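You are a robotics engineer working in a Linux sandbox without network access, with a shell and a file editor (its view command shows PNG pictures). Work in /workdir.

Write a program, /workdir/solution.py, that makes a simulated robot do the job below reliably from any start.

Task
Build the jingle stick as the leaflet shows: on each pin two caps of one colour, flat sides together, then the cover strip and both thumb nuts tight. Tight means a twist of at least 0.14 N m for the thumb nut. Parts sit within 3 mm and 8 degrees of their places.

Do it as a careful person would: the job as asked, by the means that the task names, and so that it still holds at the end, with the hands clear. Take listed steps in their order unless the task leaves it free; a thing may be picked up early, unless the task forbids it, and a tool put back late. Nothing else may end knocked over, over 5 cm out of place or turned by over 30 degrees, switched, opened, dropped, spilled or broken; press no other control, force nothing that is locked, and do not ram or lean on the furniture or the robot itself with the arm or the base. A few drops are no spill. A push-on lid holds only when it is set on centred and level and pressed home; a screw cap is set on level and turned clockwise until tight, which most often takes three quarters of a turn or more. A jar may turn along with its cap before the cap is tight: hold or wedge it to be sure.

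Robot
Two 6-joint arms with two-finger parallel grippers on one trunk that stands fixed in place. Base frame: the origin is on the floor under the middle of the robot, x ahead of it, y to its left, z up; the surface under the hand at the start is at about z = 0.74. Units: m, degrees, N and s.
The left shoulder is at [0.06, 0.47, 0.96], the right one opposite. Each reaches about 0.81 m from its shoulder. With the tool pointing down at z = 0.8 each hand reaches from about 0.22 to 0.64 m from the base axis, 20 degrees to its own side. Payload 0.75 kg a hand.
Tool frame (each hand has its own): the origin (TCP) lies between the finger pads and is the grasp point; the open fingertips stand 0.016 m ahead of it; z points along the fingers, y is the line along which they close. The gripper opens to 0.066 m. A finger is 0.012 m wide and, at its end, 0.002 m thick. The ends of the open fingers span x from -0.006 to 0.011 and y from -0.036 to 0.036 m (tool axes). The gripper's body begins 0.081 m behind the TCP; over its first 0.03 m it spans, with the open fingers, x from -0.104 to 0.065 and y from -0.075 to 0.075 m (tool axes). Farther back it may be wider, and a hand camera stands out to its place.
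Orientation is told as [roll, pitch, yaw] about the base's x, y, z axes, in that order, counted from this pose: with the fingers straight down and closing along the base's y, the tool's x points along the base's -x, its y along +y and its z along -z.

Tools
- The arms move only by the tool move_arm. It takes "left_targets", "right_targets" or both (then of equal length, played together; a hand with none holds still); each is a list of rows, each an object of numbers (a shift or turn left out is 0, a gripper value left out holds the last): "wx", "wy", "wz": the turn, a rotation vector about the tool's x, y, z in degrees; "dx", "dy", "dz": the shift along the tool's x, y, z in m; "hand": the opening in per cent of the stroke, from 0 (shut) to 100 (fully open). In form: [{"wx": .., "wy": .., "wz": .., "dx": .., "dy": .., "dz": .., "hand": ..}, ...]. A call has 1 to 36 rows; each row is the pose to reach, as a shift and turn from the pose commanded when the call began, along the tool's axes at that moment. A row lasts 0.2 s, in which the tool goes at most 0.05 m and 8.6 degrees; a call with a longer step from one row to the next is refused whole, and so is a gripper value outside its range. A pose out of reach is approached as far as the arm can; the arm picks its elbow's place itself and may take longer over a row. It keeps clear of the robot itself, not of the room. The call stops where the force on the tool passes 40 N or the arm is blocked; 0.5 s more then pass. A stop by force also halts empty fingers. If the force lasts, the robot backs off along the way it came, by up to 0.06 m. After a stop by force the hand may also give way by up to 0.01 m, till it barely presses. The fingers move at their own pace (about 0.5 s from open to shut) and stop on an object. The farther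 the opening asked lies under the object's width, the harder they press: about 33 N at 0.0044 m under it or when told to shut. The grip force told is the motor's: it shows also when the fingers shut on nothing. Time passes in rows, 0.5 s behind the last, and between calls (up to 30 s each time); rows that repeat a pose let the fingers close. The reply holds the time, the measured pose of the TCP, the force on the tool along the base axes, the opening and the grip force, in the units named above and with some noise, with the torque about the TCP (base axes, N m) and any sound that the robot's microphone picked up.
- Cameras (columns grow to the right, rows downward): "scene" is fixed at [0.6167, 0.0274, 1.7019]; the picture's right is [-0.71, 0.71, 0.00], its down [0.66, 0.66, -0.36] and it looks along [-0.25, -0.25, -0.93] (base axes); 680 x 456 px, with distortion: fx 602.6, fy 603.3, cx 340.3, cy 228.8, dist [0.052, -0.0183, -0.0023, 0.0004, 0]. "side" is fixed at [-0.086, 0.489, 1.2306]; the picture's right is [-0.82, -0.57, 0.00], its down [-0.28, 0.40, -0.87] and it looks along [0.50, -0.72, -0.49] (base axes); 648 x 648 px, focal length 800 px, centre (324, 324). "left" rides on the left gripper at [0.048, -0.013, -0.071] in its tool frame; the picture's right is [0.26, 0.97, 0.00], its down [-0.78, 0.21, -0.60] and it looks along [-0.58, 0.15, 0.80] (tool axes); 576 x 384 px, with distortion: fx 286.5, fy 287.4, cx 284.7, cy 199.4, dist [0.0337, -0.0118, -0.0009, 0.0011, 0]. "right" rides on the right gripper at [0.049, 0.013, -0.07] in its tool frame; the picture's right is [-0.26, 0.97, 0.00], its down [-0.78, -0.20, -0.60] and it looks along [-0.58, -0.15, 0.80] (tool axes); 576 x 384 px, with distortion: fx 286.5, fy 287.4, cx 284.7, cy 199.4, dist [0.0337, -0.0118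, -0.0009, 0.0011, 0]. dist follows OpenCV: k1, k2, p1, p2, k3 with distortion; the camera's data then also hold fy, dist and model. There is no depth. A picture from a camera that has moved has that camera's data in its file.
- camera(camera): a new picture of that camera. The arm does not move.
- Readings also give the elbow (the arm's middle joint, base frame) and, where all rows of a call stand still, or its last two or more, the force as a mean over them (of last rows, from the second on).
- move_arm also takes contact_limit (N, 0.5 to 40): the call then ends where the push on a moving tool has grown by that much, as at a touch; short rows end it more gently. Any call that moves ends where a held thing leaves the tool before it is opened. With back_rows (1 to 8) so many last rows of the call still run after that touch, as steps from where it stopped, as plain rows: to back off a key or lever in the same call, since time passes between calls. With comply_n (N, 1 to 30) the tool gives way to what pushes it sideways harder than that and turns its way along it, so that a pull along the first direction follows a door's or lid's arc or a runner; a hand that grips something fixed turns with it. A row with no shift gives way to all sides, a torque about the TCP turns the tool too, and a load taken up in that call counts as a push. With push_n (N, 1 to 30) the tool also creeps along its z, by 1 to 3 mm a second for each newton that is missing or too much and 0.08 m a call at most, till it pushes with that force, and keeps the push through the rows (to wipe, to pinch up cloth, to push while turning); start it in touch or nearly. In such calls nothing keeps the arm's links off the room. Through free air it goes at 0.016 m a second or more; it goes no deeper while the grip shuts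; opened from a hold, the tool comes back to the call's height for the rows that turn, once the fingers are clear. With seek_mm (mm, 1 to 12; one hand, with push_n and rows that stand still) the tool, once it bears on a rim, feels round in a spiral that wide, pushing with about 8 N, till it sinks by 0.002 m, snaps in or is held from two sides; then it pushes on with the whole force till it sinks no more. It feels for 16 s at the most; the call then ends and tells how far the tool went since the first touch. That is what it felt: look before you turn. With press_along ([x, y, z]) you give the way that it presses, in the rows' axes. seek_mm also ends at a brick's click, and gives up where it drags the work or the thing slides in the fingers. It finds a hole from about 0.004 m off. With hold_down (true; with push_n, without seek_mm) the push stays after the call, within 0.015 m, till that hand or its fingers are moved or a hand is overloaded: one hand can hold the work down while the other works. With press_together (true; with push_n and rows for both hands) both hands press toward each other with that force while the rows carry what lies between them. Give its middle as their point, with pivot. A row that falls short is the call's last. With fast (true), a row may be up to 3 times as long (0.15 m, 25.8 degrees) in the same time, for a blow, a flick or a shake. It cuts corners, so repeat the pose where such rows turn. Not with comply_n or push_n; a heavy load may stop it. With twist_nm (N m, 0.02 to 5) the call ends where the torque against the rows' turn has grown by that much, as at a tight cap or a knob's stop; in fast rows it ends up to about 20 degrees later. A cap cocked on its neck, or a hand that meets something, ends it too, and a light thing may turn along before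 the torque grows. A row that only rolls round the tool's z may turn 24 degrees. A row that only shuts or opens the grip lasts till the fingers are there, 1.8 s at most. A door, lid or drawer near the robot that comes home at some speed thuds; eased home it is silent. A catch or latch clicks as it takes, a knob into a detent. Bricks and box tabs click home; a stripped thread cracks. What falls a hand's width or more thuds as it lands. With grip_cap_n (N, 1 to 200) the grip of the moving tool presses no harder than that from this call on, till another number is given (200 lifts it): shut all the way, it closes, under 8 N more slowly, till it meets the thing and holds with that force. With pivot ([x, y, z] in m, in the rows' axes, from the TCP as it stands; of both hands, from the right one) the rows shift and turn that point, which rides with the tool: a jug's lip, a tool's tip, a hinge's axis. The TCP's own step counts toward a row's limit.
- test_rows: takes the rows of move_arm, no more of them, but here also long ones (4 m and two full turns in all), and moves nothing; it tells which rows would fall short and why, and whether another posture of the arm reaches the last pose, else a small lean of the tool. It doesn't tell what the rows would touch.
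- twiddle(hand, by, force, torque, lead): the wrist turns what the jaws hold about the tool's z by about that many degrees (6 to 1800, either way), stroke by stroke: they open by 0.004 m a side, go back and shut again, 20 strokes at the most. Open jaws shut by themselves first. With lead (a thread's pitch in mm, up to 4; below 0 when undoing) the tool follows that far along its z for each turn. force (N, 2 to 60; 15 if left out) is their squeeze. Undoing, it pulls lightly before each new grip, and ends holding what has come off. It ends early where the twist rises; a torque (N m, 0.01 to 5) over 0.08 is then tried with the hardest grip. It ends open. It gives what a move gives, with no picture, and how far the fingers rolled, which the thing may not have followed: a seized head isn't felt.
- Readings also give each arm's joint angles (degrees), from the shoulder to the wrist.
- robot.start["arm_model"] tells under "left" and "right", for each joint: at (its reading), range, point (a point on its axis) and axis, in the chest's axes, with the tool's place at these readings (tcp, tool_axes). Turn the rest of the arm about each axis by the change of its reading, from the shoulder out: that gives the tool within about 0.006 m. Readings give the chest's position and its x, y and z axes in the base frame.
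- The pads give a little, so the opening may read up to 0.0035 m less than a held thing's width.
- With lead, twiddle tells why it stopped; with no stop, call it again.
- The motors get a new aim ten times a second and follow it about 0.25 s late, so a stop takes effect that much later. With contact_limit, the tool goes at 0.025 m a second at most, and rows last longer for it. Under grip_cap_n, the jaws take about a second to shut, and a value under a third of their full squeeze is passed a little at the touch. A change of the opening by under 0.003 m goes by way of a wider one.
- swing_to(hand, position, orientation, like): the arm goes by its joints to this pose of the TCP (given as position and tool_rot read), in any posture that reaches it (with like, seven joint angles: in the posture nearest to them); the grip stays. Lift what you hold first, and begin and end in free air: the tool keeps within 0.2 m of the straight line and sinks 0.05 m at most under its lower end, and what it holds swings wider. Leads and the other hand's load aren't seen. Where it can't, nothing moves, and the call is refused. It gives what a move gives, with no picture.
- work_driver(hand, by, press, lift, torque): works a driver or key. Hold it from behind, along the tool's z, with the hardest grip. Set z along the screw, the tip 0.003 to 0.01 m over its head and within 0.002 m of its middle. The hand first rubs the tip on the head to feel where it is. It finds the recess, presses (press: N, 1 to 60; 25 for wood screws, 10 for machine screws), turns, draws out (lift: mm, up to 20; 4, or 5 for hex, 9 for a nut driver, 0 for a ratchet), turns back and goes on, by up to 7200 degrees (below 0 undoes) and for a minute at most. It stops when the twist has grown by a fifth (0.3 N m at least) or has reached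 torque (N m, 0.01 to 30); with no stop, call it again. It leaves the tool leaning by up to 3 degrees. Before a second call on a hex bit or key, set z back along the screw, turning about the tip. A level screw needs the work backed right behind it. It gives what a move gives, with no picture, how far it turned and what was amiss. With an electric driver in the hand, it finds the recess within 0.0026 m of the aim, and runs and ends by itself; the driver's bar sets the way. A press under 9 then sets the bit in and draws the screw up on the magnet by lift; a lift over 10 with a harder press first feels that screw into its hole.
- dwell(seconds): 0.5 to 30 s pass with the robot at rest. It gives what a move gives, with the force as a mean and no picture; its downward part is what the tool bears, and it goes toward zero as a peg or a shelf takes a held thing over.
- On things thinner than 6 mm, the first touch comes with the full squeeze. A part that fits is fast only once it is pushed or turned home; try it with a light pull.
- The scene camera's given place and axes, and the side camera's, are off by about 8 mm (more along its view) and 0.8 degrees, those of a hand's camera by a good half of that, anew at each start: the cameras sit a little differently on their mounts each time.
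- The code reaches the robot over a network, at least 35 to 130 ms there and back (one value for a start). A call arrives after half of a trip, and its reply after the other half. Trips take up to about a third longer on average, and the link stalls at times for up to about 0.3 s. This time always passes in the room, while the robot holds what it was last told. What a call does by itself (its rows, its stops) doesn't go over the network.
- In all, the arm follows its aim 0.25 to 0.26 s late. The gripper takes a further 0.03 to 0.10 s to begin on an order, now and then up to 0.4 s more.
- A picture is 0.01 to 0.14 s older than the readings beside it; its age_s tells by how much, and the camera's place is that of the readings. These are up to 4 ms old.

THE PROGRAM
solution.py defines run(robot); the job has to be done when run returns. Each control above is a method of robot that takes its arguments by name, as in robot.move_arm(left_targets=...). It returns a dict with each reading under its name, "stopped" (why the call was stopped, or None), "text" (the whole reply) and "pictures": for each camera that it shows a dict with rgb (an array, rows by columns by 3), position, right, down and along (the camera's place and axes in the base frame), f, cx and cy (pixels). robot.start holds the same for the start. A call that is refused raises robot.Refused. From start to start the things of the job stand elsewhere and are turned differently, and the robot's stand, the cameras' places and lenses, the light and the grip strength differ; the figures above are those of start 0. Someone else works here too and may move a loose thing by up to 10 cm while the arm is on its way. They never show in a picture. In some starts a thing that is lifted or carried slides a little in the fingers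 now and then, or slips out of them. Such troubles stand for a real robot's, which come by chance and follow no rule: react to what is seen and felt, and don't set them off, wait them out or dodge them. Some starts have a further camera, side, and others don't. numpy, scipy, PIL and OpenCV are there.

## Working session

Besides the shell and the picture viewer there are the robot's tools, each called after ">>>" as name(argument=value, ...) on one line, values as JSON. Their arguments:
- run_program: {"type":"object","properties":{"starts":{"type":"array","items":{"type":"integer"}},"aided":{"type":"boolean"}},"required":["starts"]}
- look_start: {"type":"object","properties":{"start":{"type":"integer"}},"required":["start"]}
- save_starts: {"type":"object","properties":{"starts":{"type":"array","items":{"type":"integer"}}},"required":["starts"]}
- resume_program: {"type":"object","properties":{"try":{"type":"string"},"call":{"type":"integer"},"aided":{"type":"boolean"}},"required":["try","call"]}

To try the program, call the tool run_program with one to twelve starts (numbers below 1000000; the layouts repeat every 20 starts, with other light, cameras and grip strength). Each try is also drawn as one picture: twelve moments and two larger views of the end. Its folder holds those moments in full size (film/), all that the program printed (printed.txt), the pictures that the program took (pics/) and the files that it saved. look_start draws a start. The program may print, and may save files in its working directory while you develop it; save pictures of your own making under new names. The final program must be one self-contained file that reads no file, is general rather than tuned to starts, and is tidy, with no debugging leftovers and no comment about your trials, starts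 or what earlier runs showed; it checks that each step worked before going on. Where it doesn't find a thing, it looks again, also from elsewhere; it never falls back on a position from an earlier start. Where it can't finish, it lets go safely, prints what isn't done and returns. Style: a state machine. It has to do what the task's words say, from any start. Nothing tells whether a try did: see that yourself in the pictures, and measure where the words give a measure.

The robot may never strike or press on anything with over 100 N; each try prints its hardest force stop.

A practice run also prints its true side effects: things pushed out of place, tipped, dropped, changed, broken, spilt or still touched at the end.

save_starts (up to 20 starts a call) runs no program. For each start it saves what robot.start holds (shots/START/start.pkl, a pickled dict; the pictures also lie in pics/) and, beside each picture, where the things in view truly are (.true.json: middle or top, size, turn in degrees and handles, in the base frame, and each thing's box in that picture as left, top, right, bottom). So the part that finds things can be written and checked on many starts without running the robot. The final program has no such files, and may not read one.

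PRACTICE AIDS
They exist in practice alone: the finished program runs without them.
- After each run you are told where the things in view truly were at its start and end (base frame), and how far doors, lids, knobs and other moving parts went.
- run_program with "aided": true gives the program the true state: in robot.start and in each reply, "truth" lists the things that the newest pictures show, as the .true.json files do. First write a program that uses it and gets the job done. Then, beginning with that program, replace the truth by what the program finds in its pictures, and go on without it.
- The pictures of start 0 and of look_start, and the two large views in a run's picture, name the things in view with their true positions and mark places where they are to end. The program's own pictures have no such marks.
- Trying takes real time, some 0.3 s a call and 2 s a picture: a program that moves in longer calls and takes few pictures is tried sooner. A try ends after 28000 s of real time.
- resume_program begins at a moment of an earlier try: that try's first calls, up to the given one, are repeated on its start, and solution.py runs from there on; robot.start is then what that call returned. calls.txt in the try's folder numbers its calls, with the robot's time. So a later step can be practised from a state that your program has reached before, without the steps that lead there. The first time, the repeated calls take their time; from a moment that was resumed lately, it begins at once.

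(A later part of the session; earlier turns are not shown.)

```bash
cd /workdir; cat src/50_world.py
```

```text
# ----------------------------------------------------------------------------------------------------------------------
# What lies where
# ----------------------------------------------------------------------------------------------------------------------

FLIP = Pose(np.zeros(3), turn([np.pi, 0.0, 0.0]))


def spun(angle):
    return Pose(np.zeros(3), yawed(angle))


def palm_up(held):
    """The pose of a part in a hand, told with its z axis on the side of the palm."""
    return held if held.R[2, 2] <= 0 else held @ FLIP


def levelled(pose):
    axis = pose.R[:, 2] * np.sign(pose.R[2, 2])
    return Pose(pose.p, turn(unit(np.cross(axis, UP)) * pose.lean) @ pose.R)


class Part:
    """A loose part. While it is lost or in a hand, its pose is where it last lay. views are close pictures of it there,
    and sought tells how often it has been looked for in vain."""

    WIDTHS = {"cap": 0.0305, "nut": 0.0196, "strip": 0.021, "paddle": 0.0405}

    def __init__(self, kind, colour=None):
        self.kind, self.colour = kind, colour
        self.round = kind in ("cap", "nut")
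        self.width = self.WIDTHS[kind]
        self.opening = self.width + 0.018
        self.pose, self.lost, self.seat, self.offset = None, True, None, None
        self.views, self.sought = [], 0

    def __str__(self):
        return f"{self.colour} cap" if self.colour else self.kind

    def suits(self, seat):
        return (self.kind, self.colour) == (seat.kind, seat.colour)

    @property
    def flat_up(self):
        return self.pose.R[2, 2] > 0

    def hull(self, pose, margin=0.0):
        """Points on the rims of the part, top and bottom."""
        if self.round:
            radii, height = ((CAP_FLAT, CAP_RIM), CAP_HEIGHT) if self.kind == "cap" else ((NUT_RADIUS,) * 2, NUT_HEIGHT)
            rims = [circle(radius + margin, s * UP * (height / 2 + margin), 16)[0] for radius, s in zip(radii, (1, -1))]
            return pose.at(np.concatenate(rims))
        if self.kind == "strip":
            (end, half), start, top = STRIP_HALF, -STRIP_HALF[0], STRIP_HEIGHT
        else:
            start, end, half, top = HEAD_END, HANDLE_END, HEAD_HALF, PADDLE_TOP
        return pose.at([[x, s * (half + margin), z] for x in np.linspace(start - margin, end + margin, 16)
                        for s in (1, -1) for z in (-margin, top + margin)])

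    def outlines(self, pose, view):
        if self.kind == "cap":
            return cap_outlines(pose, view, self.colour)
        return {"nut": nut_outlines, "strip": strip_outlines, "paddle": paddle_outlines}[self.kind](pose, view)

    def columns(self, pose):
        """Upright cylinders (x, y, radius, top) that hold the part."""
        if self.round:
            radius = CAP_RIM if self.kind == "cap" else NUT_RADIUS + 0.001
            return np.array([[*pose.p[:2], radius, self.hull(pose)[:, 2].max()]])
        if self.kind == "strip":
            posts = [(x, STRIP_HALF[1], STRIP_HEIGHT) for x in np.linspace(-0.114, 0.114, 30)]
        else:
            posts = [(x, HEAD_HALF, PADDLE_TOP) for x in np.linspace(-0.108, 0.11, 20)]
            posts += [(x, 0.0145, PADDLE_TOP) for x in np.linspace(0.12, 0.226, 12)]
            posts += [(x, 0.0012, PIN_TOP) for x in PIN_X.values()]
            posts += [(x, radius, top) for x in STUD_X for radius, top in ((0.008, POST_TOP), (0.002, STUD_TOP))]
        posts = np.array(posts)
        tops = pose.at(posts * [1, 0, 1])
        return np.column_stack([tops[:, :2], posts[:, 1], tops[:, 2]])


class Seat:
    """A place on the paddle, and the part that sits there. entry is how far above it a part meets its pin or stud."""

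    def __init__(self, name, kind, x, z, entry, colour=None, flat_up=True):
        self.name, self.kind, self.colour, self.flat_up = name, kind, colour, flat_up
        self.place, self.entry, self.allowance = np.array([x, 0.0, z]), entry, np.zeros(3)
        self.part, self.screwed, self.twists = None, False, []

    def flaw(self):
        """What is not done here, or None."""
        if not self.part:
            return f"{self.name} is not in place"
        if self.kind == "nut" and not (self.screwed and max(self.twists) > TIGHT):
            return f"{self.name} is not tight"
        return None


def leaflet_steps():
    def cap(colour, lower):
        z, sheet = PADDLE_TOP + CAP_HEIGHT * (0.5 if lower else 1.5), PADDLE_TOP + CAP_HEIGHT - lower * MM
        return Seat(f"the {'lower' if lower else 'upper'} {colour} cap", "cap", PIN_X[colour], z, PIN_TOP - sheet, colour, lower)

    caps = [cap("blue", True), cap("blue", False)] + [cap(c, lower) for lower in (True, False) for c in COLOURS[1:]]
    z = NUT_HOME + NUT_TRAVEL
    nuts = [Seat(f"the thumb nut at the {end}", "nut", x, z, STUD_TOP + NUT_HEIGHT / 2 - z)
            for end, x in zip(("head", "handle"), STUD_X)]
    return caps + [Seat("the cover strip", "strip", 0.0, POST_TOP, STUD_TOP - POST_TOP)] + nuts


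def find_board(views):
    """The pose of the mat's middle, x pointing away from the robot, or None."""
    pitch = 0.004
    xs, ys = np.meshgrid(np.arange(0.1, 0.72, pitch), np.arange(-0.8, 0.8, pitch), indexing="ij")
    ground = np.stack([xs, ys, np.full_like(xs, MAT_Z)], -1)
    grey, count = np.zeros(xs.shape), np.zeros(xs.shape)
    for view in views:
        uv = view.pixels(ground)
        shown = sample(view.free, uv) * (view.pose.local(ground)[..., 2] > 0.05) * (xs > PLATFORM_X)
        grey += shown * sample((2 * view.score("mat") * ramp(view.bright, 35, 55) - 1).astype(np.float32), uv)
        count += shown
    votes = (grey / np.maximum(count, 1)).astype(np.float32)
    size = tuple(int(round(2 * half / pitch)) for half in BOARD_HALF[::-1])
    best = None
    for degrees in np.arange(-15, 15.1, 0.75):
        warp = cv2.getRotationMatrix2D((xs.shape[1] / 2, xs.shape[0] / 2), degrees, 1.0)
        inner = cv2.boxFilter(cv2.warpAffine(votes, warp, xs.shape[::-1]), -1, size, borderType=cv2.BORDER_CONSTANT)
        _, value, _, at = cv2.minMaxLoc(inner)
        if best is None or value > best[0]:
            best = value, degrees, cv2.invertAffineTransform(warp) @ [at[0] - 0.5, at[1] - 0.5, 1]
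    value, degrees, (column, row) = best
    return Pose([0.1 + row * pitch, -0.8 + column * pitch, MAT_Z], yawed(-np.radians(degrees))) if value > 0.2 else None


def glimpses(view, part):
    """Places where a patch in the picture may be a round part like this one."""
    low, high = (0.017, 0.052) if part.kind == "cap" else (0.0075, 0.036)
    for outline, _ in view.blobs(part.colour or "brass"):
        middle, long, broad = footprint(view, outline, MAT_Z + 0.007)
        if low < broad and 1.5 * low < long < high and length(middle - view.pose.p) < 0.6:
            if view.around(outline, view.free, 1.0).mean() > 0.7 and on_work_surface(view, outline):
                yield middle


def paddle_guesses(view):
    """Poses that would put the paddle's handle or two of its dots where the picture shows such patches."""
    for outline, _ in view.blobs("red"):
        points = view.on_level(cv2.convexHull(outline)[:, 0], MAT_Z + 0.008)
        centre, sides, degrees = cv2.minAreaRect((points[:, :2] / MM).astype(np.float32))
        if 95 < max(sides) < 140 and 20 < min(sides) < 50:
            for yaw in np.radians(degrees + 90 * (sides[1] > sides[0]) + np.array([0, 180])):
                yield Pose(np.r_[np.array(centre) * MM, MAT_Z] - heading(yaw) * (NECK + HANDLE_END) / 2, yawed(yaw))
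    dots = [(PIN_X[kind[:-4]], view.on_level(uv, z)) for kind, uv, z, _ in find_marks(view) if kind.endswith(" dot")]
    for (x, a), (next_x, b) in zip(dots, dots[1:]):
        if next_x > x and abs(length(b - a) - (next_x - x)) < 0.005:
            yaw = np.arctan2(*(b - a)[1::-1])
            yield Pose(a - heading(yaw) * x - UP * PADDLE_TOP, yawed(yaw))


def strip_guesses(view):
    """Poses that would put two neighbouring holes of the strip where the picture shows dark spots."""
    spots = [view.on_level(uv, MAT_Z + PEDESTAL + STRIP_HEIGHT) for uv, _ in strip_holes(view)]
    pairs = [(a, b) for i, a in enumerate(spots) for b in spots[:i] if 0.037 < length(b - a) < 0.05]
    for a, b in sorted(pairs, key=lambda pair: length(pair[0] - view.pose.p))[:3]:
        yaw = np.arctan2(*(b - a)[1::-1])
        for x in (-0.087, -0.044, 0.0, 0.044, 0.087):
            yield Pose((a + b) / 2 - heading(yaw) * x - UP * STRIP_HEIGHT, yawed(yaw))


def showing(views, points, count):
    """The views that show most of the points, the nearest first."""
    scores = [view.sees(points).mean() ** 3 / length(view.pose.p - points.mean(0)) for view in views]
    return [views[i] for i in np.argsort(scores)[::-1][:count] if views[i].sees(points).mean() > 0.45]


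def hand_points(width):
    """Points on the fingers and on the gripper's body, in tool axes."""
    points = []
    for d in (0, 4, 8, 13, 19, 27, 37, 50):
        for x in np.linspace(-2 - 0.36 * d, 8.5 + 0.21 * d, 3):
            points += [[x, s * (width / MM / 2 + y), 16 - d] for y in (0, 2.3 + 0.42 * d) for s in (1, -1)]
    points += [[x, y, z] for x in (-104, -20, 65) for y in (-75, 0, 75) for z in (-81, -150)]
    points += [[x, y, -60] for x in (35, 72) for y in (-35, 35)]
    return np.array(points) * MM


class Bench:
    """What is known of the things on the table, and the room that they leave."""

    def __init__(self):
        self.paddle, self.strip = Part("paddle"), Part("strip")
        self.loose = [Part("cap", colour) for colour in COLOURS for _ in range(2)]
        self.loose += [self.strip, Part("nut"), Part("nut")]
        self.seats = leaflet_steps()
        self.board, self.fixtures = None, []

    # Seats

    def seat_pose(self, seat):
        return self.paddle.pose @ Pose(seat.place)

    def sits(self, seat, pose):
        """Whether a part with this pose is in the seat."""
        miss = self.seat_pose(seat).local(pose.p)
        if seat.kind == "strip":
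            ends = self.seat_pose(seat).local(pose.at([[x, 0, 0] for x in STUD_X]))
            return np.abs(np.abs(ends) - [STUD_X[1], 0, 0]).max() < 0.0035
        if seat.kind == "nut":
            return length(miss[:2]) < 0.003 and -0.008 < miss[2] < 0.003 and pose.lean < 0.3
        return (pose.R[2, 2] > 0) == seat.flat_up and length(miss[:2]) < 0.0032 and -0.0028 < miss[2] < 0.0034 and pose.lean < 0.2

    def fill(self, seat, part, pose):
        seat.part, part.seat, part.lost = part, seat, False
        part.offset = levelled(self.paddle.pose.inverse() @ pose)
        play = (part.offset.p - seat.place)[:2] * 0.6
        part.offset.p[:2] = seat.place[:2] + play * min(1.0, MM / (length(play) + 1e-9))
        part.offset.p[2] = part.offset.p[2] if part.kind == "nut" else seat.place[2]
        part.pose = self.paddle.pose @ part.offset

    @staticmethod
    def empty(seat):
        seat.part.seat, seat.part.lost = None, True
        seat.part, seat.screwed, seat.twists = None, False, []

    def on_paddle(self, point):
        x, y, _ = self.paddle.pose.local(point)
        return HEAD_END - 0.005 < x < NECK and abs(y) < HEAD_HALF + 0.006

    def propped(self):
        """Whether the paddle rests on something other than the mat."""
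        return self.paddle.pose.lean > 0.02 or self.paddle.pose.p[2] > MAT_Z + 0.006

    def strays(self):
        """The parts that lie on the paddle without sitting in a seat."""
        return [part for part in self.loose if part.round and not (part.lost or part.seat) and self.on_paddle(part.pose.p)]

    def put(self, part, pose):
        """Notes where a part is; what sits on the paddle goes along with it."""
        part.pose, part.lost, part.sought = pose, False, 0
        if part is self.paddle:
            for seat in self.seats:
                if seat.part:
                    seat.part.pose = pose @ seat.part.offset

    # Finding and measuring

    def outlines(self, part):
        """The outlines of a part that can be told from what is round it, as a function of its pose and a view."""
        if part is self.paddle:
            return self.assembly_outlines
        twins = [twin.hull(twin.pose, 0.0003) for twin in self.lookalikes(part)]
        return lambda pose, view: [outline.behind(twins, pose, view) for outline in part.outlines(pose, view)]

    def assembly_outlines(self, pose, view):
        """What shows of the paddle, and the silhouettes of the parts that sit on it."""
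        places = {part: pose @ part.offset if part.seat else part.pose for part in self.loose if not part.lost}
        hulls = {part: part.hull(place, 0.0008 if part.seat else 0.0025) for part, place in places.items()}
        found = [outline.behind(hulls.values(), pose, view) for outline in self.paddle.outlines(pose, view)]
        for rider in (seat.part for seat in self.seats if seat.part and not (seat.colour and self.strip.seat)):
            others = [hull for part, hull in hulls.items()
                      if part in self.lookalikes(rider) or hull[:, 2].max() > hulls[rider][:, 2].max() + MM]
            edges = rider.outlines(places[rider], view)
            for edge in edges[:1] + edges[3:]:
                found.append(edge.behind(others, places[rider], view).riding(rider.offset, 1.2 * MM))
        bearers = {seat.colour for seat in self.seats if seat.part}
        bare = [seat for seat in self.seats if not seat.part and seat.colour in bearers]
        covers = [hull for part, hull in hulls.items() if part.kind == "nut" or not part.seat]
        return found + [tip_outline(pose, view, seat).behind(covers, pose, view) for seat in bare]

    def lookalikes(self, part):
        """The other round parts of about this one's colour whose places are known."""
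        return [other for other in self.loose if part.round and other.round and other is not part and not other.lost
                and (other.colour or "yellow") == (part.colour or "yellow")]

    def believable(self, part, fit):
        """Whether a fit meets the edges in the pictures, leaves other parts their room, and is not just a yellow dot."""
        if not part.round:
            return fit.support() > 0.45 and fit.weakest(7) > 0.2
        apart = [fit.pose.p - other.pose.p for other in self.lookalikes(part)]
        if part.kind == "nut" and not (self.paddle.lost or self.strip.seat):
            apart.append((fit.pose.p - self.paddle.pose.at([PIN_X["yellow"], 0.0, 0.0])) * [1, 1, 0])
        clash = any(length(gap[:2]) < 0.016 and abs(gap[2]) < 0.0035 for gap in apart)
        return fit.support() > 0.55 and not clash and fit.pose.p[2] > TABLE_Z - 0.003

    def fit_round(self, part, place, views, seat=None):
        """The best fit of a round part near a place, trying each way that it may lie. A cap's silhouette is much like that
        of one that lies the other way up at another height, so the way up that its seat asks for is tried first."""
        def best_of(axes, spread):
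            return min((Fit(self.outlines(part), Pose(place, frame_along(axis)), views, spread, 0.005) for axis in axes),
                       key=lambda fit: fit.cost)

        lean = 0.05 if part.kind == "cap" else 0.015
        if seat and seat.colour:
            best = best_of([UP if seat.flat_up else -UP], (0.003, 0.003, 0.003, lean, lean, 0))
            if self.believable(part, best) and self.sits(seat, best.pose):
                return best
        best = best_of([UP, -UP] if part.kind == "cap" else [UP], (0.006, 0.006, 0.006, lean, lean, 0))
        if best.support() < 0.93 or best.pose.lean > 2 * lean:
            tilts = (0.6, 1.57) if part.kind == "nut" else (0.4, 2.74)
            axes = [turn(tilt * heading(a)) @ UP for tilt in tilts for a in np.arange(0, 6.2, np.pi / 3)]
            other = best_of(axes, (0.006, 0.006, 0.006, 0.3, 0.3, 0.3))
            best = other if other.cost < 0.8 * best.cost and other.pose.lean > 0.33 * (part.kind == "nut") else best
        return best

    def fit_long(self, part, guess, views, search):
        """The fit of the strip or the paddle; it is taken to lie level unless that fits badly."""
        height = 0.0005 if part is self.paddle and len({view.arm for view in views}) == len(views) else 0.003
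        level = levelled(Pose(np.r_[guess.p[:2], MAT_Z] if part is self.paddle else guess.p, guess.R))
        best = Fit(self.outlines(part), level, views, (search, search, height, 0.002, 0.002, 0.1), search)
        if best.support() < 0.75:
            other = Fit(self.outlines(part), guess, views, (search, search, 0.006, 0.1, 0.05, 0.1), search)
            best = other if other.cost < 0.7 * best.cost else best
        return best

    def note_fit(self, part, fit):
        askew = fit.pose.lean > (0.1 if part.round else 0.02)
        self.put(part, fit.pose if askew else levelled(fit.pose))

    def identify(self, part, views):
        """Finds a part in the views, apart from the others of its kind, and tells whether it did."""
        fits = []
        if part.round:
            taken = [other.pose.p for other in self.lookalikes(part)]
            if part.kind == "nut" and not self.paddle.lost:
                taken.append(self.paddle.pose.at([PIN_X["yellow"], 0.0, PADDLE_TOP]))
            places = [self.seat_pose(seat).p for seat in self.seats if part.pose and not seat.part and part.suits(seat)
                      and length(self.seat_pose(seat).p - part.pose.p) < 0.03]
            for view in views:
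                for place in glimpses(view, part):
                    if all(length((place - other)[:2]) > 0.016 for other in taken):
                        taken.append(place)
                        places.append(place)
                    rise = (view.pose.p - place) / (view.pose.p - place)[2]
                    raised = (place + height * rise for height in (PADDLE_TOP, POST_TOP + STRIP_HEIGHT))
                    places += [point for point in raised if part.pose and self.on_paddle(point)]
            for place in places:
                chosen = showing(views, part.hull(Pose(place), 0.003), 3)
                fits += [self.fit_round(part, place, chosen)] if chosen else []
                if len(chosen) == 3 and not self.believable(part, fits[-1]):
                    del chosen[np.argmin(fits[-1].shares())]
                    fits.append(self.fit_round(part, place, chosen))
        else:
            for view in views:
                guesses = strip_guesses(view) if part is self.strip else paddle_guesses(view)
                for guess in [*guesses, *[part.pose] * bool(part.pose)]:
                    chosen = showing(views, guess.at([[x, 0, 0] for x in np.linspace(-0.12, 0.12, 13)]), 2)
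                    if chosen and not any(length(fit.pose.p - guess.p) < 0.01 for fit in fits):
                        fits.append(self.fit_long(part, guess, chosen, 0.012))
        best = max((fit for fit in fits if self.believable(part, fit)), default=None,
                   key=lambda fit: np.sum(fit.met) - fit.strain / 2)
        if best:
            self.note_fit(part, best)
            note("found", part, part.pose.p, part.pose.R[:, 2], np.degrees(part.pose.yaw), best.support())
        return not part.lost

    def measure(self, part, views, seat=None):
        """Brings a part's pose up to date from views of where it is thought to be, perhaps in a seat."""
        if part.round:
            fit = self.fit_round(part, part.pose.p, views, seat)
        else:
            fit = self.fit_long(part, part.pose, views, 0.006)
        note("measure", part, fit.pose.p, "moved", (fit.pose.p - part.pose.p) / MM, np.degrees(fit.pose.yaw - part.pose.yaw) * (not part.round), "lean", np.degrees(fit.pose.lean), fit.met[-1], fit.shown[-1], fit.error[:2] / MM)
        if not self.believable(part, fit):
            part.lost, part.views = True, []
            if part.seat:
                self.empty(part.seat)
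            raise Setback(f"the {part} is not where it was")
        self.note_fit(part, fit)

    def note_pedestals(self):
        """The caps and the strip are served on pedestals, which stay when they are gone."""
        for part in self.loose:
            if not part.lost and part.kind == "cap":
                self.fixtures.append([*part.pose.p[:2], 0.014, MAT_Z + PEDESTAL])
        if not self.strip.lost:
            self.fixtures += [[*self.strip.pose.at([x, y, 0])[:2], 0.008, MAT_Z + PEDESTAL]
                              for x in (-0.087, 0.087) for y in (-0.016, 0.0, 0.016)]

    # Room

    def columns(self, spare=None):
        """Upright cylinders that hold everything but the part spare and what sits on it."""
        known = [self.paddle] * bool(self.paddle.pose) + [part for part in self.loose if not part.lost]
        parts = [part for part in known if part is not spare and not (part.seat and spare is self.paddle)]
        return np.concatenate([np.reshape(self.fixtures, (-1, 4))] + [part.columns(part.pose) for part in parts])

    def surroundings(self, part, pose):
        """The columns round a part that lies at pose: those no higher than its underside, and the others."""
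        columns = self.columns(part)
        low = columns[:, 3] < part.hull(pose)[:, 2].min() + 0.0025
        return columns[low], columns[~low]

    def inside_board(self, points):
        """How far within the board's edges the points are."""
        return (BOARD_HALF - np.abs(self.board.local(points)[:, :2])).min(1)

    def ground(self, points):
        return np.where(self.inside_board(points) > -0.004, MAT_Z, TABLE_Z)

    def headroom(self, points, columns, margin):
        """How high the points stay over the ground, and over the columns that come within margin of them."""
        beside = np.linalg.norm(points[:, None, :2] - columns[:, :2], axis=2) < columns[:, 2] + margin
        tops = np.where(beside, columns[:, 3], 0.0).max(1, initial=0.0)
        return float((points[:, 2] - np.maximum(tops, self.ground(points))).min())

    @staticmethod
    def clearance(points, columns):
        """How far the points stay from the columns and from the robot's platform."""
        apart = np.linalg.norm(points[:, None, :2] - columns[:, :2], axis=2) - columns[:, 2]
        platform = np.maximum(points[:, 0] - PLATFORM_X, points[:, 2] - PLATFORM_TOP).min() - 0.012
        return float(np.maximum(apart, points[:, 2:] - columns[:, 3]).min(initial=platform))

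    def elbow_room(self, points):
        """How far the points stay from the room behind and beside the board in which the leaflet and other things stand."""
        x, y, z = self.board.local(points).T
        return min(np.maximum.reduce([0.17 + 0.5 * z - x, np.abs(y) - 0.32, z - 0.28]).min(),
                   np.maximum.reduce([0.05 - x, 0.38 - np.abs(y), z - 0.045]).min())
```

```bash
cd /workdir; sed -n 1,310p src/60_job.py
```

```text
# ----------------------------------------------------------------------------------------------------------------------
# The job: a state machine. Each state is a method that returns the next one.
# ----------------------------------------------------------------------------------------------------------------------

class Job:
    WIDE_LOOKS = ((0.32, 0.3, -12), (0.5, 0.3, 5), (0.48, 0.05, 20), (0.32, 0.02, -5))
    CLOSE_LOOKS = ((0, -12, 0.30), (55, -12, 0.24), (100, 0, 0.19), (20, 0, 0.16), (0, 22, 0.19), (-25, -20, 0.19),
                   (-60, -10, 0.22), (-100, 0, 0.19), (0, 10, 0.17))
    # For each kind of part: how exactly it is aimed, how far it may lean, how far its pin leads in, how deep it is tried.
    THREADING = {"cap": (0.7 * MM, 0.025, 1 * MM, 4.5 * MM), "strip": (0.5 * MM, 0.008, 1 * MM, 6 * MM),
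                 "nut": (0.5 * MM, 0.02, 1 * MM, 3 * MM)}
    ASIDE = {"cap": (0.005, 0.03, 0.012), "strip": (-0.09, 0.045, 0.0), "nut": (0.005, 0.03, 0.018)}
    SECOND_TRIES = np.array([0, 0, 1.3, -1.3, 0, 2.4, -2.4]) * MM
    MOST_SETBACKS, MOST_REPEATS = 24, 3
    # A nut is spun on the wrist's axis, and tightened in the middle of the pads.
    WRIST_SWING, ON_AXIS, MID_PAD = np.radians(140), np.array([0.0, 0.0, 0.013]), np.array([0.0022, 0.0, 0.012])
    MOST_TURNS = NUT_TRAVEL / PITCH + 2

    def __init__(self, robot):
        self.robot = robot
        self.arms = [Arm(robot, side) for side in SIDES]
        self.bench = Bench()
        self.planner = Planner(self.bench, self.arms)
        self.setbacks, self.failed = [], None
        self.seat = self.part = self.grip = self.spot = self.arm = self.held = self.errand = None
        self.turns = self.wrist_friction = self.nut_top = None

    def run(self, state):
        while state:
            checkpoint(self, state.__name__)
            note("==", state.__name__, self.part, self.seat and self.seat.name)
            try:
                state = state()
            except Setback as setback:
                print(f"{state.__name__}: {setback}")
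                note("SETBACK", setback)
                self.failed = state
                self.setbacks.append(str(setback))
                hopeless = len(self.setbacks) > self.MOST_SETBACKS or self.setbacks.count(str(setback)) > self.MOST_REPEATS
                state = self.finish if hopeless else self.recover

    # Looking round

    def use(self, arm):
        """Makes way for one arm."""
        for other in self.arms:
            if other is not arm:
                other.park()
        return arm

    @property
    def empty_arms(self):
        return [arm for arm in self.arms if not (self.held and arm is self.arm)]

    def roomy(self, arm, pose):
        """Whether a hand can take up a pose in free air."""
        bench, points = self.bench, pose.at(hand_points(STROKE))
        return (bench.clearance(points, bench.columns(self.held and self.part)) > 0.012
                and (not bench.board or bench.elbow_room(points) > 0.005) and arm.posture(pose) is not None)

    def look_from(self, arm, pose):
        """A picture from a pose, or None if the hand can't be there."""
        if not self.roomy(arm, pose):
            return None
        self.use(arm).travel(pose, overhead, STROKE)
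        return arm.look()

    def flanks(self, arm, pose, ahead, aside, back):
        """A pose to either side of a tool pose: a pair of pictures from there tells how far off things are."""
        forward, inward = heading(tool_yaw(pose)), heading(tool_yaw(pose) - arm.sign * np.pi / 2)
        for side in (1, -1):
            poses = [pose.shifted(a * ahead * forward + b * side * aside * inward - c * back * pose.R[:, 2])
                     for b, c in ((1, 1), (0.6, 1), (0.6, 0.75), (0, 0.75)) for a in (1, 0)]
            yield next((flank for flank in poses if self.roomy(arm, flank)), poses[-1])

    def look_from_flanks(self, arm, pose, ahead, back, opening):
        """A pair of pictures from behind a tool pose."""
        first, second = self.flanks(arm, pose, ahead, 0.035, back)
        arm.travel(first, overhead, opening)
        view = arm.look()
        arm.line(second, 0.015)
        return [view, arm.look()]

    def look_at(self, point, distance, spin=0.0, arms=None):
        """A picture of a point, by the nearest arm that can take it, or None."""
        for arm in arms or sorted(self.empty_arms, key=lambda arm: length(point - arm.chain.shoulder)):
            for tilt in np.radians([0, 15, -12, 30]):
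                view = self.look_from(arm, arm.look_pose(point, arm.bearing(point) + spin, tilt, distance))
                if view:
                    return view
        return None

    def sweep(self, shift=(0.0, 0.0)):
        """Wide pictures of the table."""
        for arm in self.empty_arms:
            for x, y, tilt in self.WIDE_LOOKS:
                point = np.array([x + shift[0], (y + shift[1]) * arm.sign, MAT_Z])
                view = self.look_from(arm, arm.look_pose(point, 0.0, np.radians(tilt), 0.36))
                if view:
                    yield view

    def survey(self):
        """Calibrates both arms on what they see, and finds the parts."""
        bench, views = self.bench, list(self.sweep())
        bench.board = find_board(views)
        for arm in self.arms[::-1]:
            marks = np.array([mark["place"] for mark in calibrate(self.arms, views)[0]])
            if len(marks) < 5 or not bench.board:
                bench.board = None
                raise Setback("the kit was not seen")
            marks = marks[np.argsort(np.linalg.norm(marks - arm.chain.shoulder, axis=1))]
            targets = [marks[:4].mean(0), marks[4:10].mean(0), marks[:8].mean(0)]
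            for k, (spin, tilt, distance) in enumerate(self.CLOSE_LOOKS):
                poses = (arm.look_pose(target, arm.bearing(target) + arm.sign * np.radians(spin), np.radians(tilt), distance)
                         for target in (targets[k % 2], targets[2], targets[0]))
                views += [view for view in [next(filter(None, (self.look_from(arm, pose) for pose in poses)), None)] if view]
        misses = calibrate(self.arms, views)[1]
        note("calibration", {side: (len(m), round(float(np.median(m)), 2)) for side, m in misses.items()})
        bench.board = find_board(views) or bench.board
        for part in [bench.paddle] + bench.loose:
            if not bench.identify(part, views):
                part.pose = Pose(bench.board.p)
        bench.note_pedestals()
        return self.choose

    def find(self, part):
        """Looks for a lost part: where it was, round about there, and then all over the table; each time from elsewhere."""
        spin = 0.7 * part.sought
        near, distance = np.r_[part.pose.p[:2], MAT_Z], 0.2 if part.round else 0.3
        part.sought += 1

        def views():
            yield self.look_at(near, distance, -spin)
            yield self.look_at(near, distance + 0.07, 1.2 - spin)
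            for angle in np.arange(0.0, 6.0, np.pi / 2):
                yield self.look_at(near + 0.11 * heading(angle + spin), distance + 0.03, spin - 0.5)
            yield from self.sweep((0.0, -0.06 * spin))
            yield from self.sweep((0.05, 0.17 - 0.06 * spin))

        if not any(self.bench.identify(part, [view]) for view in views() if view):
            raise Setback(f"the {part} was not found")

    def search(self):
        self.find(self.part)
        return self.choose

    # Deciding

    def choose(self):
        """Decides on the next step."""
        bench, planner = self.bench, self.planner
        self.seat = self.spot = None
        for self.part in [bench.paddle] + bench.loose:
            if self.part.lost and (self.part is bench.paddle or not self.part.sought):
                return self.search
        seat = next((seat for seat in bench.seats if not seat.part), None)
        for self.part in bench.strays():
            if seat and self.part.suits(seat) and bench.sits(seat, self.part.pose):
                bench.fill(seat, self.part, self.part.pose)
                return self.choose
            removal = planner.removal(self.part)
            if removal:
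                (self.grip, self.spot), self.errand = removal, self.set_down
                return self.pick
        move = not planner.workable() and planner.paddle_move()
        if move:
            self.part, (self.grip, self.spot), self.errand = bench.paddle, move, self.set_down
            return self.pick
        if seat:
            self.seat = seat
            return self.fetch
        self.seat = next((seat for seat in bench.seats if seat.kind == "nut" and not seat.screwed), None)
        return self.hold_paddle if self.seat else self.finish

    def fetch(self):
        """Decides which part fills the next seat, and how it gets there."""
        bench, planner, seat = self.bench, self.planner, self.seat
        target = bench.seat_pose(seat)
        parts = [part for part in bench.loose if part.suits(seat) and not part.seat]
        ready = [part for part in parts if not part.lost and (part.kind != "cap" or part.flat_up == seat.flat_up)]
        for part in ready:
            if bench.sits(seat, part.pose):
                bench.fill(seat, part, part.pose)
                return self.choose
        routes = [(grip, part) for part in ready if (grip := planner.route(part, part.pose, target))]
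        direct = min(routes, key=lambda route: route[0].cost, default=None)
        cost = direct[0].cost if direct else np.inf
        for self.part in ready if cost > planner.AWKWARD else []:
            detour = planner.detour(self.part, target, cost - 1.2)
            if detour:
                (self.grip, self.spot), self.errand = detour, self.set_down
                return self.pick
        if direct:
            (self.grip, self.part), self.errand = direct, self.place
            return self.pick
        for self.part in parts:
            if self.part.lost:
                return self.search
        grips = [(grip, part) for part in parts if part not in ready
                 for arm in self.arms for grip in planner.grips(arm, part, part.pose)]
        if grips:
            self.grip, self.part = min(grips, key=lambda option: option[0].cost)
            self.errand = self.turn_over if self.part.pose.lean < 0.6 else self.set_down
            return self.pick
        print(f"there is no way to bring {seat.name} to its place")
        return self.finish

    # Taking a part

    def pick(self):
        bench, part, grip = self.bench, self.part, self.grip
        arm = self.arm = self.use(grip.arm)
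        planned = part.pose
        note("grip", arm.side, np.degrees(grip.yaw), np.degrees(grip.tilt), grip.cost, self.spot and self.spot.p)

        def grasp():
            return self.planner.grasp(part, part.pose, grip.yaw, grip.tilt)

        def still_there(views):
            part.views = part.views[-2:] + views
            bench.measure(part, part.views)
            return length(part.pose.p - planned.p) < 0.012 and angle_between(part.pose.R[:, 2], planned.R[:, 2]) % 3.0 < 0.3

        ahead, back = (0.008, 0.055) if part.round else (-0.05, 0.08)
        if not still_there(self.look_from_flanks(arm, grasp(), ahead, back, part.opening)):
            return self.choose
        arm.line(grasp().shifted(0.04 * UP), 0.012)
        arm.line(grasp().shifted((0.035 if part is bench.paddle else 0.024) * UP))
        if not still_there([arm.look()]):
            return self.choose
        arm.line(grasp().shifted(0.012 * UP))
        arm.settle(grasp().shifted(0.012 * UP), 2 * MM, 3 * MM, 0.02)
        arm.line(grasp(), 0.004)
        arm.settle(grasp(), 1.2 * MM, 0.8 * MM, 0.02, 5)
        note("grasp miss", grasp().local(arm.tool.p) / MM, arm.force)
        arm.grip(0.0)
        note("width", arm.width, arm.squeeze)
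        part.lost, part.views = True, []
        self.take_hold(arm, part.pose)
        arm.lift(0.028)
        self.look_in_hand()
        return self.errand

    def take_hold(self, arm, pose):
        """Notes that an arm's shut fingers hold the part, which had this pose, if they do."""
        if abs(arm.width - self.part.width) > 0.003:
            raise Setback(f"the fingers did not close on the {self.part}")
        self.arm, self.held = arm, arm.tool.inverse() @ pose
        self.held.p[1] = 0.0

    def look_in_hand(self):
        """Checks that the part is still held and measures how. Gives the picture, with the part left out."""
        arm, part = self.arm, self.part
        view = arm.look()
        snug = (0.0012, 0.0006, 0.00025, 0.02, 0.03, 0.01)
        loose = (0.004, 0.002, 0.004, 0.05, 0.2, 0.05) if part.round else (0.004, 0.001, 0.003, 0.03, 0.05, 0.02)
        fit, slid = (Fit(self.bench.outlines(part), self.held, [view], spread, 0.004, [view.tool]) for spread in (snug, loose))
        note("costs", fit.cost, slid.cost)
        fit = slid if slid.cost < fit.cost - 25 else fit
        note("in hand", fit.pose.p / MM, "slid", (fit.pose.p - self.held.p) / MM, np.degrees(turn_of(fit.pose.R @ self.held.R.T)), fit.met[0], fit.shown[0], arm.width, arm.squeeze)
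        if abs(arm.width - part.width) > 0.003 or fit.support() < 0.45:
            raise Setback(f"the {part} is not in the hand as it was")
        self.held = fit.pose
        view.hide(part.hull(view.tool @ self.held, 0.002))
        return view

    def floor(self, points, spare=None):
        """For a hand with these points, a function that gives the least height at which it passes over everything."""
        bench, columns = self.bench, self.bench.columns(spare)

        def least_height(tool):
            beyond = bench.inside_board(tool.p[None])[0] < 0
            return tool.p[2] + (0.05 if beyond else 0.016) - bench.headroom(tool.at(points), columns, 0.02)

        return least_height

    def carry(self, pose):
        """Carries the held part low, but over everything on the way."""
        points = np.concatenate([self.part.hull(self.held), hand_points(self.part.width)])
        self.arm.travel(pose, self.floor(points, self.part))

    def over(self, target, height, held=None, keep=True):
        """The tool pose that holds the part at a height over target: with keep, the one nearest to the present pose."""
        held = held or palm_up(self.held)
        if keep:
            spin = turn_of(target.R.T @ self.arm.tool.R @ held.R)[2]
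            tool = target @ spun(spin if self.part.round else np.pi * np.round(spin / np.pi)) @ held.inverse()
        else:
            stance = self.planner.stance(self.arm, self.part, held, target)
            if not stance:
                raise Setback(f"the {self.part} can't be brought to its place as it is held")
            tool = stance[1]
        return tool.shifted(height * UP)

    def let_go(self):
        """Opens the fingers a little, and lifts them clear."""
        arm, part = self.arm, self.part
        self.bench.put(part, arm.tool @ self.held)
        self.held = None
        arm.grip(part.width + 0.009)
        arm.lift(0.045)

    def turn_over(self):
        """Passes a round part to the other hand, which grips it from the far side and so holds it the other way up."""
        giver, part = self.arm, self.part
        taker = next(arm for arm in self.arms if arm is not giver)
        taker.park()
        self.carry(self.planner.offer(giver, palm_up(self.held)))
        pose, views = giver.tool @ self.held, []
```

```bash
cd /workdir; sed -n 311,620p src/60_job.py
```

```text
        def approach(gap):
            tool = self.planner.reception(taker, part, pose)
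            return tool.shifted(-gap * tool.R[:, 2])

        taker.travel(approach(0.07), self.floor(hand_points(STROKE)), part.opening)
        for gap in (0.03, 0.015):
            views.append(taker.look())
            fit = Fit(part.outlines, pose, views, (0.005, 0.005, 0.005, 0.06, 0.06, 0.06), 0.008)
            note("offered", (fit.pose.p - pose.p) / MM, np.degrees(turn_of(fit.pose.R @ pose.R.T)), fit.met, fit.shown, fit.error[:3] / MM)
            if fit.support() < 0.45:
                raise Setback(f"the {part} does not show in the other hand")
            pose = fit.pose
            taker.line(approach(gap), 0.006)
        taker.settle(approach(0.015), 1.5 * MM, 1.5 * MM, 0.02)
        taker.line(approach(0.0), 0.004)
        taker.settle(approach(0.0), 1.0 * MM, 1.2 * MM, 0.02, 4)
        taker.grip(0.0)
        note("taken", approach(0).local(taker.tool.p) / MM, taker.width, taker.squeeze, taker.force)
        self.take_hold(taker, pose)
        self.withdraw()
        self.look_in_hand()
        reaches = self.planner.stance(taker, part, palm_up(self.held), self.bench.seat_pose(self.seat), 0.03)
        return self.place if reaches else self.set_down

    # Putting a part in place

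    def sight_paddle(self):
        """Measures the paddle and the held part in the same pictures, and ends with the part over its seat."""
        bench, arm, seat = self.bench, self.arm, self.seat
        above = self.over(bench.seat_pose(seat), seat.entry + 0.016, keep=False)
        views = []
        for pose in self.flanks(arm, above, *self.ASIDE[seat.kind]):
            self.carry(pose)
            views.append(self.look_in_hand())
        bench.measure(bench.paddle, views)
        self.carry(self.over(bench.seat_pose(seat), seat.entry + 0.012))
        self.look_in_hand()

    def place(self):
        """Threads a part onto its pin or studs. Where it lands on top of them instead, it is lifted and aimed anew, a
        little nearer to the camera or farther from it, which is what a picture tells least well."""
        bench, arm, part, seat = self.bench, self.arm, self.part, self.seat
        within, lean, lead, depth = self.THREADING[part.kind]
        holes = [[x, 0, 0] for x in STUD_X] if part is bench.strip else [[0, 0, 0]]
        self.use(arm)
        for attempt, shift in enumerate(self.SECOND_TRIES):
            self.sight_paddle()
            home = bench.seat_pose(seat) @ Pose(seat.allowance)
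            target = home.shifted(shift * heading(tool_yaw(arm.tool)))
            arm.line(self.over(target, seat.entry + 0.007), 0.004)
            sunk = arm.thread(self.over(target, seat.entry - lead), within, lean, depth)
            note("thread", sunk, (target.inverse() @ arm.tool @ self.held).p / MM - [0, 0, seat.entry / MM], arm.force)
            self.look_in_hand()
            if (arm.tool @ self.held).lean > 0.3:
                raise Setback(f"{seat.name} has tipped in the fingers")
            height = target.local((arm.tool @ self.held).at(holes))[:, 2].max()
            threaded = {"cap": height < seat.entry - 0.004, "strip": sunk, "nut": height < seat.entry - 0.0005 or attempt > 1}
            if threaded[part.kind]:
                down = self.over(home, 0.0005)
                gap = bench.headroom(down.at(hand_points(part.width)[:12]), bench.surroundings(part, target)[0], 0.003)
                down = down.shifted(UP * shortfall(gap, 0.002, 1.0))
                if arm.tool.p[2] > down.p[2]:
                    arm.glide(down.p)
                note("down miss", (arm.tool.p - down.p) / MM, arm.force)
                if arm.tool.p[2] < down.p[2] + 0.0055:
                    self.let_go()
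                    return self.check_seat
            arm.lift(seat.entry + 0.012 - target.local((arm.tool @ self.held).p)[2])
        raise Setback(f"{seat.name} does not go on")

    def check_seat(self):
        """Looks whether the part that was let go sits where it should. If it slid off, the next aim allows for that."""
        bench, arm, part, seat = self.bench, self.arm, self.part, self.seat
        R = levelled(part.pose).R
        across = wrapped(tool_yaw(arm.tool) - arm.bearing(part.pose.p))
        views = [arm.look()]
        for spin in (across - np.copysign(1.2, across), across - np.copysign(0.5, across)):
            bench.put(part, Pose(bench.seat_pose(seat).p, R))
            views += filter(None, [self.look_at(part.pose.p, 0.16 if part.round else 0.24, spin, [arm])])
            bench.measure(bench.paddle, views)
            bench.put(part, Pose(bench.seat_pose(seat).p, R))
            bench.measure(part, views, seat)
            note("seated", bench.seat_pose(seat).local(part.pose.p) / MM, np.degrees(part.pose.lean))
            if bench.sits(seat, part.pose):
                bench.fill(seat, part, part.pose)
                return self.choose
        fall = bench.seat_pose(seat).local(part.pose.p) * [1, 1, 0]
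        seat.allowance = seat.allowance - (length(fall) > 0.002) * 0.8 * MM * unit(fall)
        raise Setback(f"{seat.name} does not sit right")

    def set_down(self):
        """Lays the held part on a free place of the mat."""
        bench, arm, part = self.bench, self.arm, self.part
        self.use(arm)
        held = self.planner.tippable(palm_up(self.held))
        spots = ([self.spot] if self.spot else []) + self.planner.staging(part, [arm], arm.tool.p)[:40]
        spot = next((spot for spot in spots if self.planner.stance(arm, part, held, spot)), None)
        if not spot:
            raise Setback(f"there is no place to put the {part} down")
        self.carry(self.over(spot, 0.025, held, keep=False))
        with suppress(Setback):
            self.look_in_hand()
        down = self.over(spot, 0.0, self.planner.tippable(palm_up(self.held)))
        points = down.at(np.concatenate([part.hull(self.held), hand_points(part.width)]))
        down = down.shifted(UP * (MAT_Z + 0.0005 - points[:, 2].min()))
        arm.line(down.shifted(0.008 * UP), 0.006)
        arm.line(down, 0.003)
        arm.settle(down, 3 * MM, 0.8 * MM, 0.03, 2)
        self.let_go()
        bench.put(part, levelled(Pose(spot.p, part.pose.R)))
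        part.lost = True
        return self.search

    # Screwing the nuts down

    def hold_paddle(self):
        """One hand takes hold of the paddle's far end, leaning away from the hand that will turn the nut."""
        bench, paddle, x = self.bench, self.bench.paddle, self.seat.place[0]
        arms = self.planner.turners(paddle.pose)[0]
        self.arm, holder = arms if x < 0 else arms[::-1]
        self.part, yaw = self.seat.part, paddle.pose.yaw + np.pi * (x < 0)

        def grasp():
            return self.planner.grasp(paddle, paddle.pose, yaw, np.radians(25), -np.sign(x) * 0.104)

        self.use(holder).travel(grasp().shifted(0.075 * UP), overhead, paddle.opening)
        bench.measure(paddle, [holder.look()])
        holder.settle(grasp().shifted(0.045 * UP), 1.5 * MM, 3 * MM, 0.02)
        holder.line(grasp(), 0.005)
        holder.settle(grasp(), 1.0 * MM, 1.0 * MM, 0.015)
        holder.grip(0.0)
        note("holder", holder.width, holder.squeeze)
        if abs(holder.width - paddle.width) > 0.003:
            raise Setback("the fingers did not close on the paddle")
        nut = self.part.pose.p
        views = self.look_from_flanks(self.arm, Pose(nut, tool_attitude(self.arm.bearing(nut))), 0.0, 0.06, self.part.opening)
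        bench.measure(paddle, views)
        bench.measure(self.part, views)
        self.turns, self.nut_top = 0.0, self.part.pose.p[2]
        self.arm.glide(self.part.pose.p + 0.04 * UP, 0.012)
        self.wrist_friction = np.mean([self.arm.feel() for _ in range(6)])
        note("wrist friction", self.wrist_friction)
        return self.run_down

    def regrip_nut(self, wrist, spot):
        """Turns the open hand back to a wrist angle and grips the nut with its middle at a spot, in tool axes."""
        arm, seat = self.arm, self.seat
        arm.grip(self.part.width + 0.014)
        arm.roll(wrist - arm.wrist, 0.4)
        home = min(self.nut_top, self.bench.paddle.pose.p[2] + NUT_HOME)
        guess = Pose(np.r_[self.part.pose.p[:2], max(self.nut_top - self.turns * PITCH, home)])
        for _ in range(2):
            fit = Fit(nut_outlines, guess, [arm.look()], (0.004, 0.004, 0.0003, 0.01, 0.01, 0), 0.005)
            note("nut", fit.pose.p, fit.met[0], fit.shown[0])
            if fit.support() < 0.6 or length(fit.pose.p - guess.p) > 0.006:
                raise Setback(f"{seat.name} has moved from under the hand")
            self.part.pose, R = Pose(fit.pose.p), tool_attitude(tool_yaw(arm.tool))
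            tool = Pose(fit.pose.p - R @ spot, R)
            if arm.tool.p[2] < tool.p[2] + 0.015:
                break
            arm.line(tool.shifted(0.012 * UP))
        arm.settle(tool, 0.8 * MM, 0.9 * MM, 0.015)
        arm.grip(0.0)
        if not self.grips_nut():
            raise Setback(f"the fingers did not close on {seat.name}")

    def grips_nut(self):
        return abs(self.arm.width - self.part.width) < 0.0015

    def run_down(self):
        """One stroke of the wrist, until the nut meets the strip."""
        arm = self.arm
        self.regrip_nut(-self.WRIST_SWING, self.ON_AXIS)
        before = arm.wrist
        stopped = arm.roll(2 * self.WRIST_SWING, 0.25, twist_nm=float(np.clip(0.004 * arm.squeeze, 0.07, 0.12)))
        self.turns += (arm.wrist - before) / (2 * np.pi)
        note("stroke", self.turns, np.degrees(self.arm.q[5]), self.arm.twist, self.arm.force, self.arm.width)
        if not self.grips_nut():
            raise Setback(f"the fingers slipped off {self.seat.name}")
        return self.tighten if stopped or self.turns > self.MOST_TURNS else self.run_down

    def tighten(self):
        """Turns on in small steps until the twist is well beyond what is asked. Fingers that slip before that grip anew,
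        until the twist that is asked has been felt several times."""
        seat, twists = self.seat, [0.0, 0.0]
        self.regrip_nut(min(self.arm.wrist, 0.0), self.MID_PAD)
        reached = 0.0
        while len(twists) < 15 and reached < 1.5 * TIGHT and self.grips_nut():
            twists.append(self.arm.feel() - self.wrist_friction)
            reached = max(reached, np.mean(twists[-3:]))
        note("twists", np.array(twists), reached, self.arm.width, self.arm.squeeze)
        if reached > 0.65 * TIGHT:
            seat.twists.append(reached)
        if reached > 1.4 * TIGHT or sum(twist > TIGHT for twist in seat.twists) > 2 or len(seat.twists) > 5:
            return self.check_nut
        if not self.grips_nut():
            raise Setback(f"the fingers slipped off {seat.name}")
        if reached > 0.65 * TIGHT:
            return self.tighten
        if self.turns < self.MOST_TURNS:
            return self.run_down
        if max(seat.twists, default=0.0) > 0.85 * TIGHT:
            raise Setback(f"{seat.name} does not get tight")
        return self.take_off

    def take_off(self):
        """Lifts off a nut that spins without catching the thread, to try it the other way up."""
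        print(f"{self.seat.name} does not catch the thread")
        self.take_hold(self.arm, self.part.pose)
        self.bench.empty(self.seat)
        self.arm.lift(0.028)
        self.look_in_hand()
        self.withdraw()
        return self.turn_over

    def check_nut(self):
        """Lets go of everything, and looks whether the nut is down on the strip."""
        bench, seat, part = self.bench, self.seat, self.part
        self.withdraw()
        views = [self.look_at(part.pose.p, 0.16, spin, [self.arm]) for spin in (-0.7, 0.7)]
        views = [view for view in views if view] or [self.arm.look()]
        bench.measure(bench.paddle, views)
        bench.measure(part, views)
        pose = part.pose
        bench.fill(seat, part, pose)
        note("nut home", bench.paddle.pose.local(pose.p) / MM, np.degrees(pose.lean))
        if bench.paddle.pose.local(pose.p)[2] > NUT_HOME + 0.0022:
            raise Setback(f"{seat.name} is stuck above the strip")
        seat.screwed = True
        return self.choose

    # Setbacks and the end

    def withdraw(self):
        """Opens each hand that carries nothing and is down among the parts or faces the other, and takes it away."""
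        for arm in sorted(self.empty_arms, key=lambda arm: arm is not self.arm):
            height, facing = overhead(None) - 0.02 - arm.tool.p[2], arm.tool.R[2, 2] > -0.5
            if facing or height > 0.005:
                arm.grip(min(arm.width + 0.012, STROKE))
                if facing:
                    arm.glide(arm.tool.at([0.0, 0.0, -0.06]), 0.006)
                    arm.park()
                else:
                    arm.lift(height)

    def abandon(self):
        """Lowers the held part onto whatever is below it, and lets go."""
        bench, arm, part = self.bench, self.arm, self.part
        points = arm.tool.at(np.concatenate([part.hull(self.held), hand_points(part.width)]))
        with suppress(Setback):
            arm.glide(arm.tool.p - UP * max(bench.headroom(points, bench.columns(part), 0.003) - 0.002, 0.0), 0.006)
        self.let_go()
        part.lost = True

    def recover(self):
        """Gets the hands clear, doubts a paddle that may have been pushed, and sees to a part that was being carried."""
        arm, part, paddle = self.arm, self.part, self.bench.paddle
        again = self.failed == self.place and paddle.lost and self.setbacks.count(self.setbacks[-1]) % 2
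        paddle.lost |= self.failed in (self.place, self.check_seat, self.run_down, self.tighten)
        self.spot = None
        self.withdraw()
        if self.held:
            arm.grip(0.0)
            if arm.width < part.width - 0.012:
                self.let_go()
                part.lost = True
            elif self.failed == self.set_down:
                self.abandon()
            else:
                arm.lift(0.025)
                if paddle.lost and part is not paddle:
                    self.find(paddle)
                return self.place if again and self.planner.workable() else self.set_down
            self.withdraw()
        return self.choose if self.bench.board else self.survey

    def finish(self):
        """Puts down what is held, takes the hands away, and tells what is not done."""
        try:
            self.withdraw()
            if self.held:
                with suppress(Setback):
                    self.set_down()
            if self.held:
                self.abandon()
            self.withdraw()
            for arm in self.arms:
                arm.park()
        except Setback as setback:
            print(f"the hands may not be clear: {setback}")
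        left = [flaw for seat in self.bench.seats if (flaw := seat.flaw())]
        print("Not done: " + "; ".join(left) if left else "The jingle stick is built.")
        return None


def run(robot):
    job = Job(robot)
    job.run(job.survey)
```

```bash
cd /workdir; cp -r src src_v7; cat dev/ed.py; cat dev/build.sh; grep -n "\.error\|covariance" src/*.py; grep -n "solve(" src/*.py | grep -v linalg; awk 'length>124{print FILENAME":"FNR": "$0}' src/*.py | grep -v "note("
```

```text
def sub(path, old, new, count=1):
    path = path if '/' in path else __import__('glob').glob('/workdir/src/%s*.py' % path)[0]
    s=open(path).read(); assert s.count(old)>=1, (path, old); open(path,'w').write(s.replace(old,new,count))
def between(path, a, b, new):
    path = path if '/' in path else __import__('glob').glob('/workdir/src/%s*.py' % path)[0]
    s=open(path).read(); i=s.index(a); j=s.index(b,i); open(path,'w').write(s[:i]+new+s[j:])
#!/bin/sh
# usage: dev/build.sh [RUN CALL [STATE] [extra.py]] -> dev build with recorder (and resume)
cd /workdir
cat src/*.py $4 dev/rec.py > solution.py
[ -n "$1" ] && sed -i "s/^_RESUME = None/_RESUME = ('$1', $2, '$3')/" solution.py
python3 -m py_compile solution.py && echo built
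src/10_base.py:114:    """Robust least squares with a Gaussian prior; residuals are in units of their noise. Gives x and its covariance."""
src/10_base.py:119:    covariance = np.zeros((len(x), len(x)))
src/10_base.py:130:        covariance[np.ix_(free, free)] = inverse * np.outer(sigma[free], sigma[free])
src/10_base.py:131:    return x, covariance
src/35_fit.py:143:            x, covariance = solve(residuals, x, spread, 3)
src/35_fit.py:145:        self.error = np.sqrt(np.diag(covariance))[:6]
src/50_world.py:361:        note("measure", part, fit.pose.p, "moved", (fit.pose.p - part.pose.p) / MM, np.degrees(fit.pose.yaw - part.pose.yaw) * (not part.round), "lean", np.degrees(fit.pose.lean), fit.met[-1], fit.shown[-1], fit.error[:2] / MM)
src/60_job.py:319:            note("offered", (fit.pose.p - pose.p) / MM, np.degrees(turn_of(fit.pose.R @ pose.R.T)), fit.met, fit.shown, fit.error[:3] / MM)
src/10_base.py:113:def solve(residuals, start, sigma, rounds=4, centre=None, outlier=2.0):
src/35_fit.py:143:            x, covariance = solve(residuals, x, spread, 3)
src/40_calib.py:126:        offset = solve(residuals, offset, arm.SPREAD[15:])[0]
src/40_calib.py:189:        x = solve(residuals, start, sigma, 5, centre)[0]
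src/20_view.py:34: # How much a pixel looks like a material, from its log colour ratios u (red to green) and v (blue to green) beside the mat's.
src/50_world.py:101:         return Seat(f"the {'lower' if lower else 'upper'} {colour} cap", "cap", PIN_X[colour], z, PIN_TOP - sheet, colour, lower)
src/50_world.py:209:         return (pose.R[2, 2] > 0) == seat.flat_up and length(miss[:2]) < 0.0032 and -0.0028 < miss[2] < 0.0034 and pose.lean < 0.2
src/60_job.py:114:                 poses = (arm.look_pose(target, arm.bearing(target) + arm.sign * np.radians(spin), np.radians(tilt), distance)
src/60_job.py:116:                 views += [view for view in [next(filter(None, (self.look_from(arm, pose) for pose in poses)), None)] if view]
src/60_job.py:257:         fit, slid = (Fit(self.bench.outlines(part), self.held, [view], spread, 0.004, [view.tool]) for spread in (snug, loose))
src/60_job.py:367:             threaded = {"cap": height < seat.entry - 0.004, "strip": sunk, "nut": height < seat.entry - 0.0005 or attempt > 1}
src/60_job.py:446:         views = self.look_from_flanks(self.arm, Pose(nut, tool_attitude(self.arm.bearing(nut))), 0.0, 0.06, self.part.opening)
```

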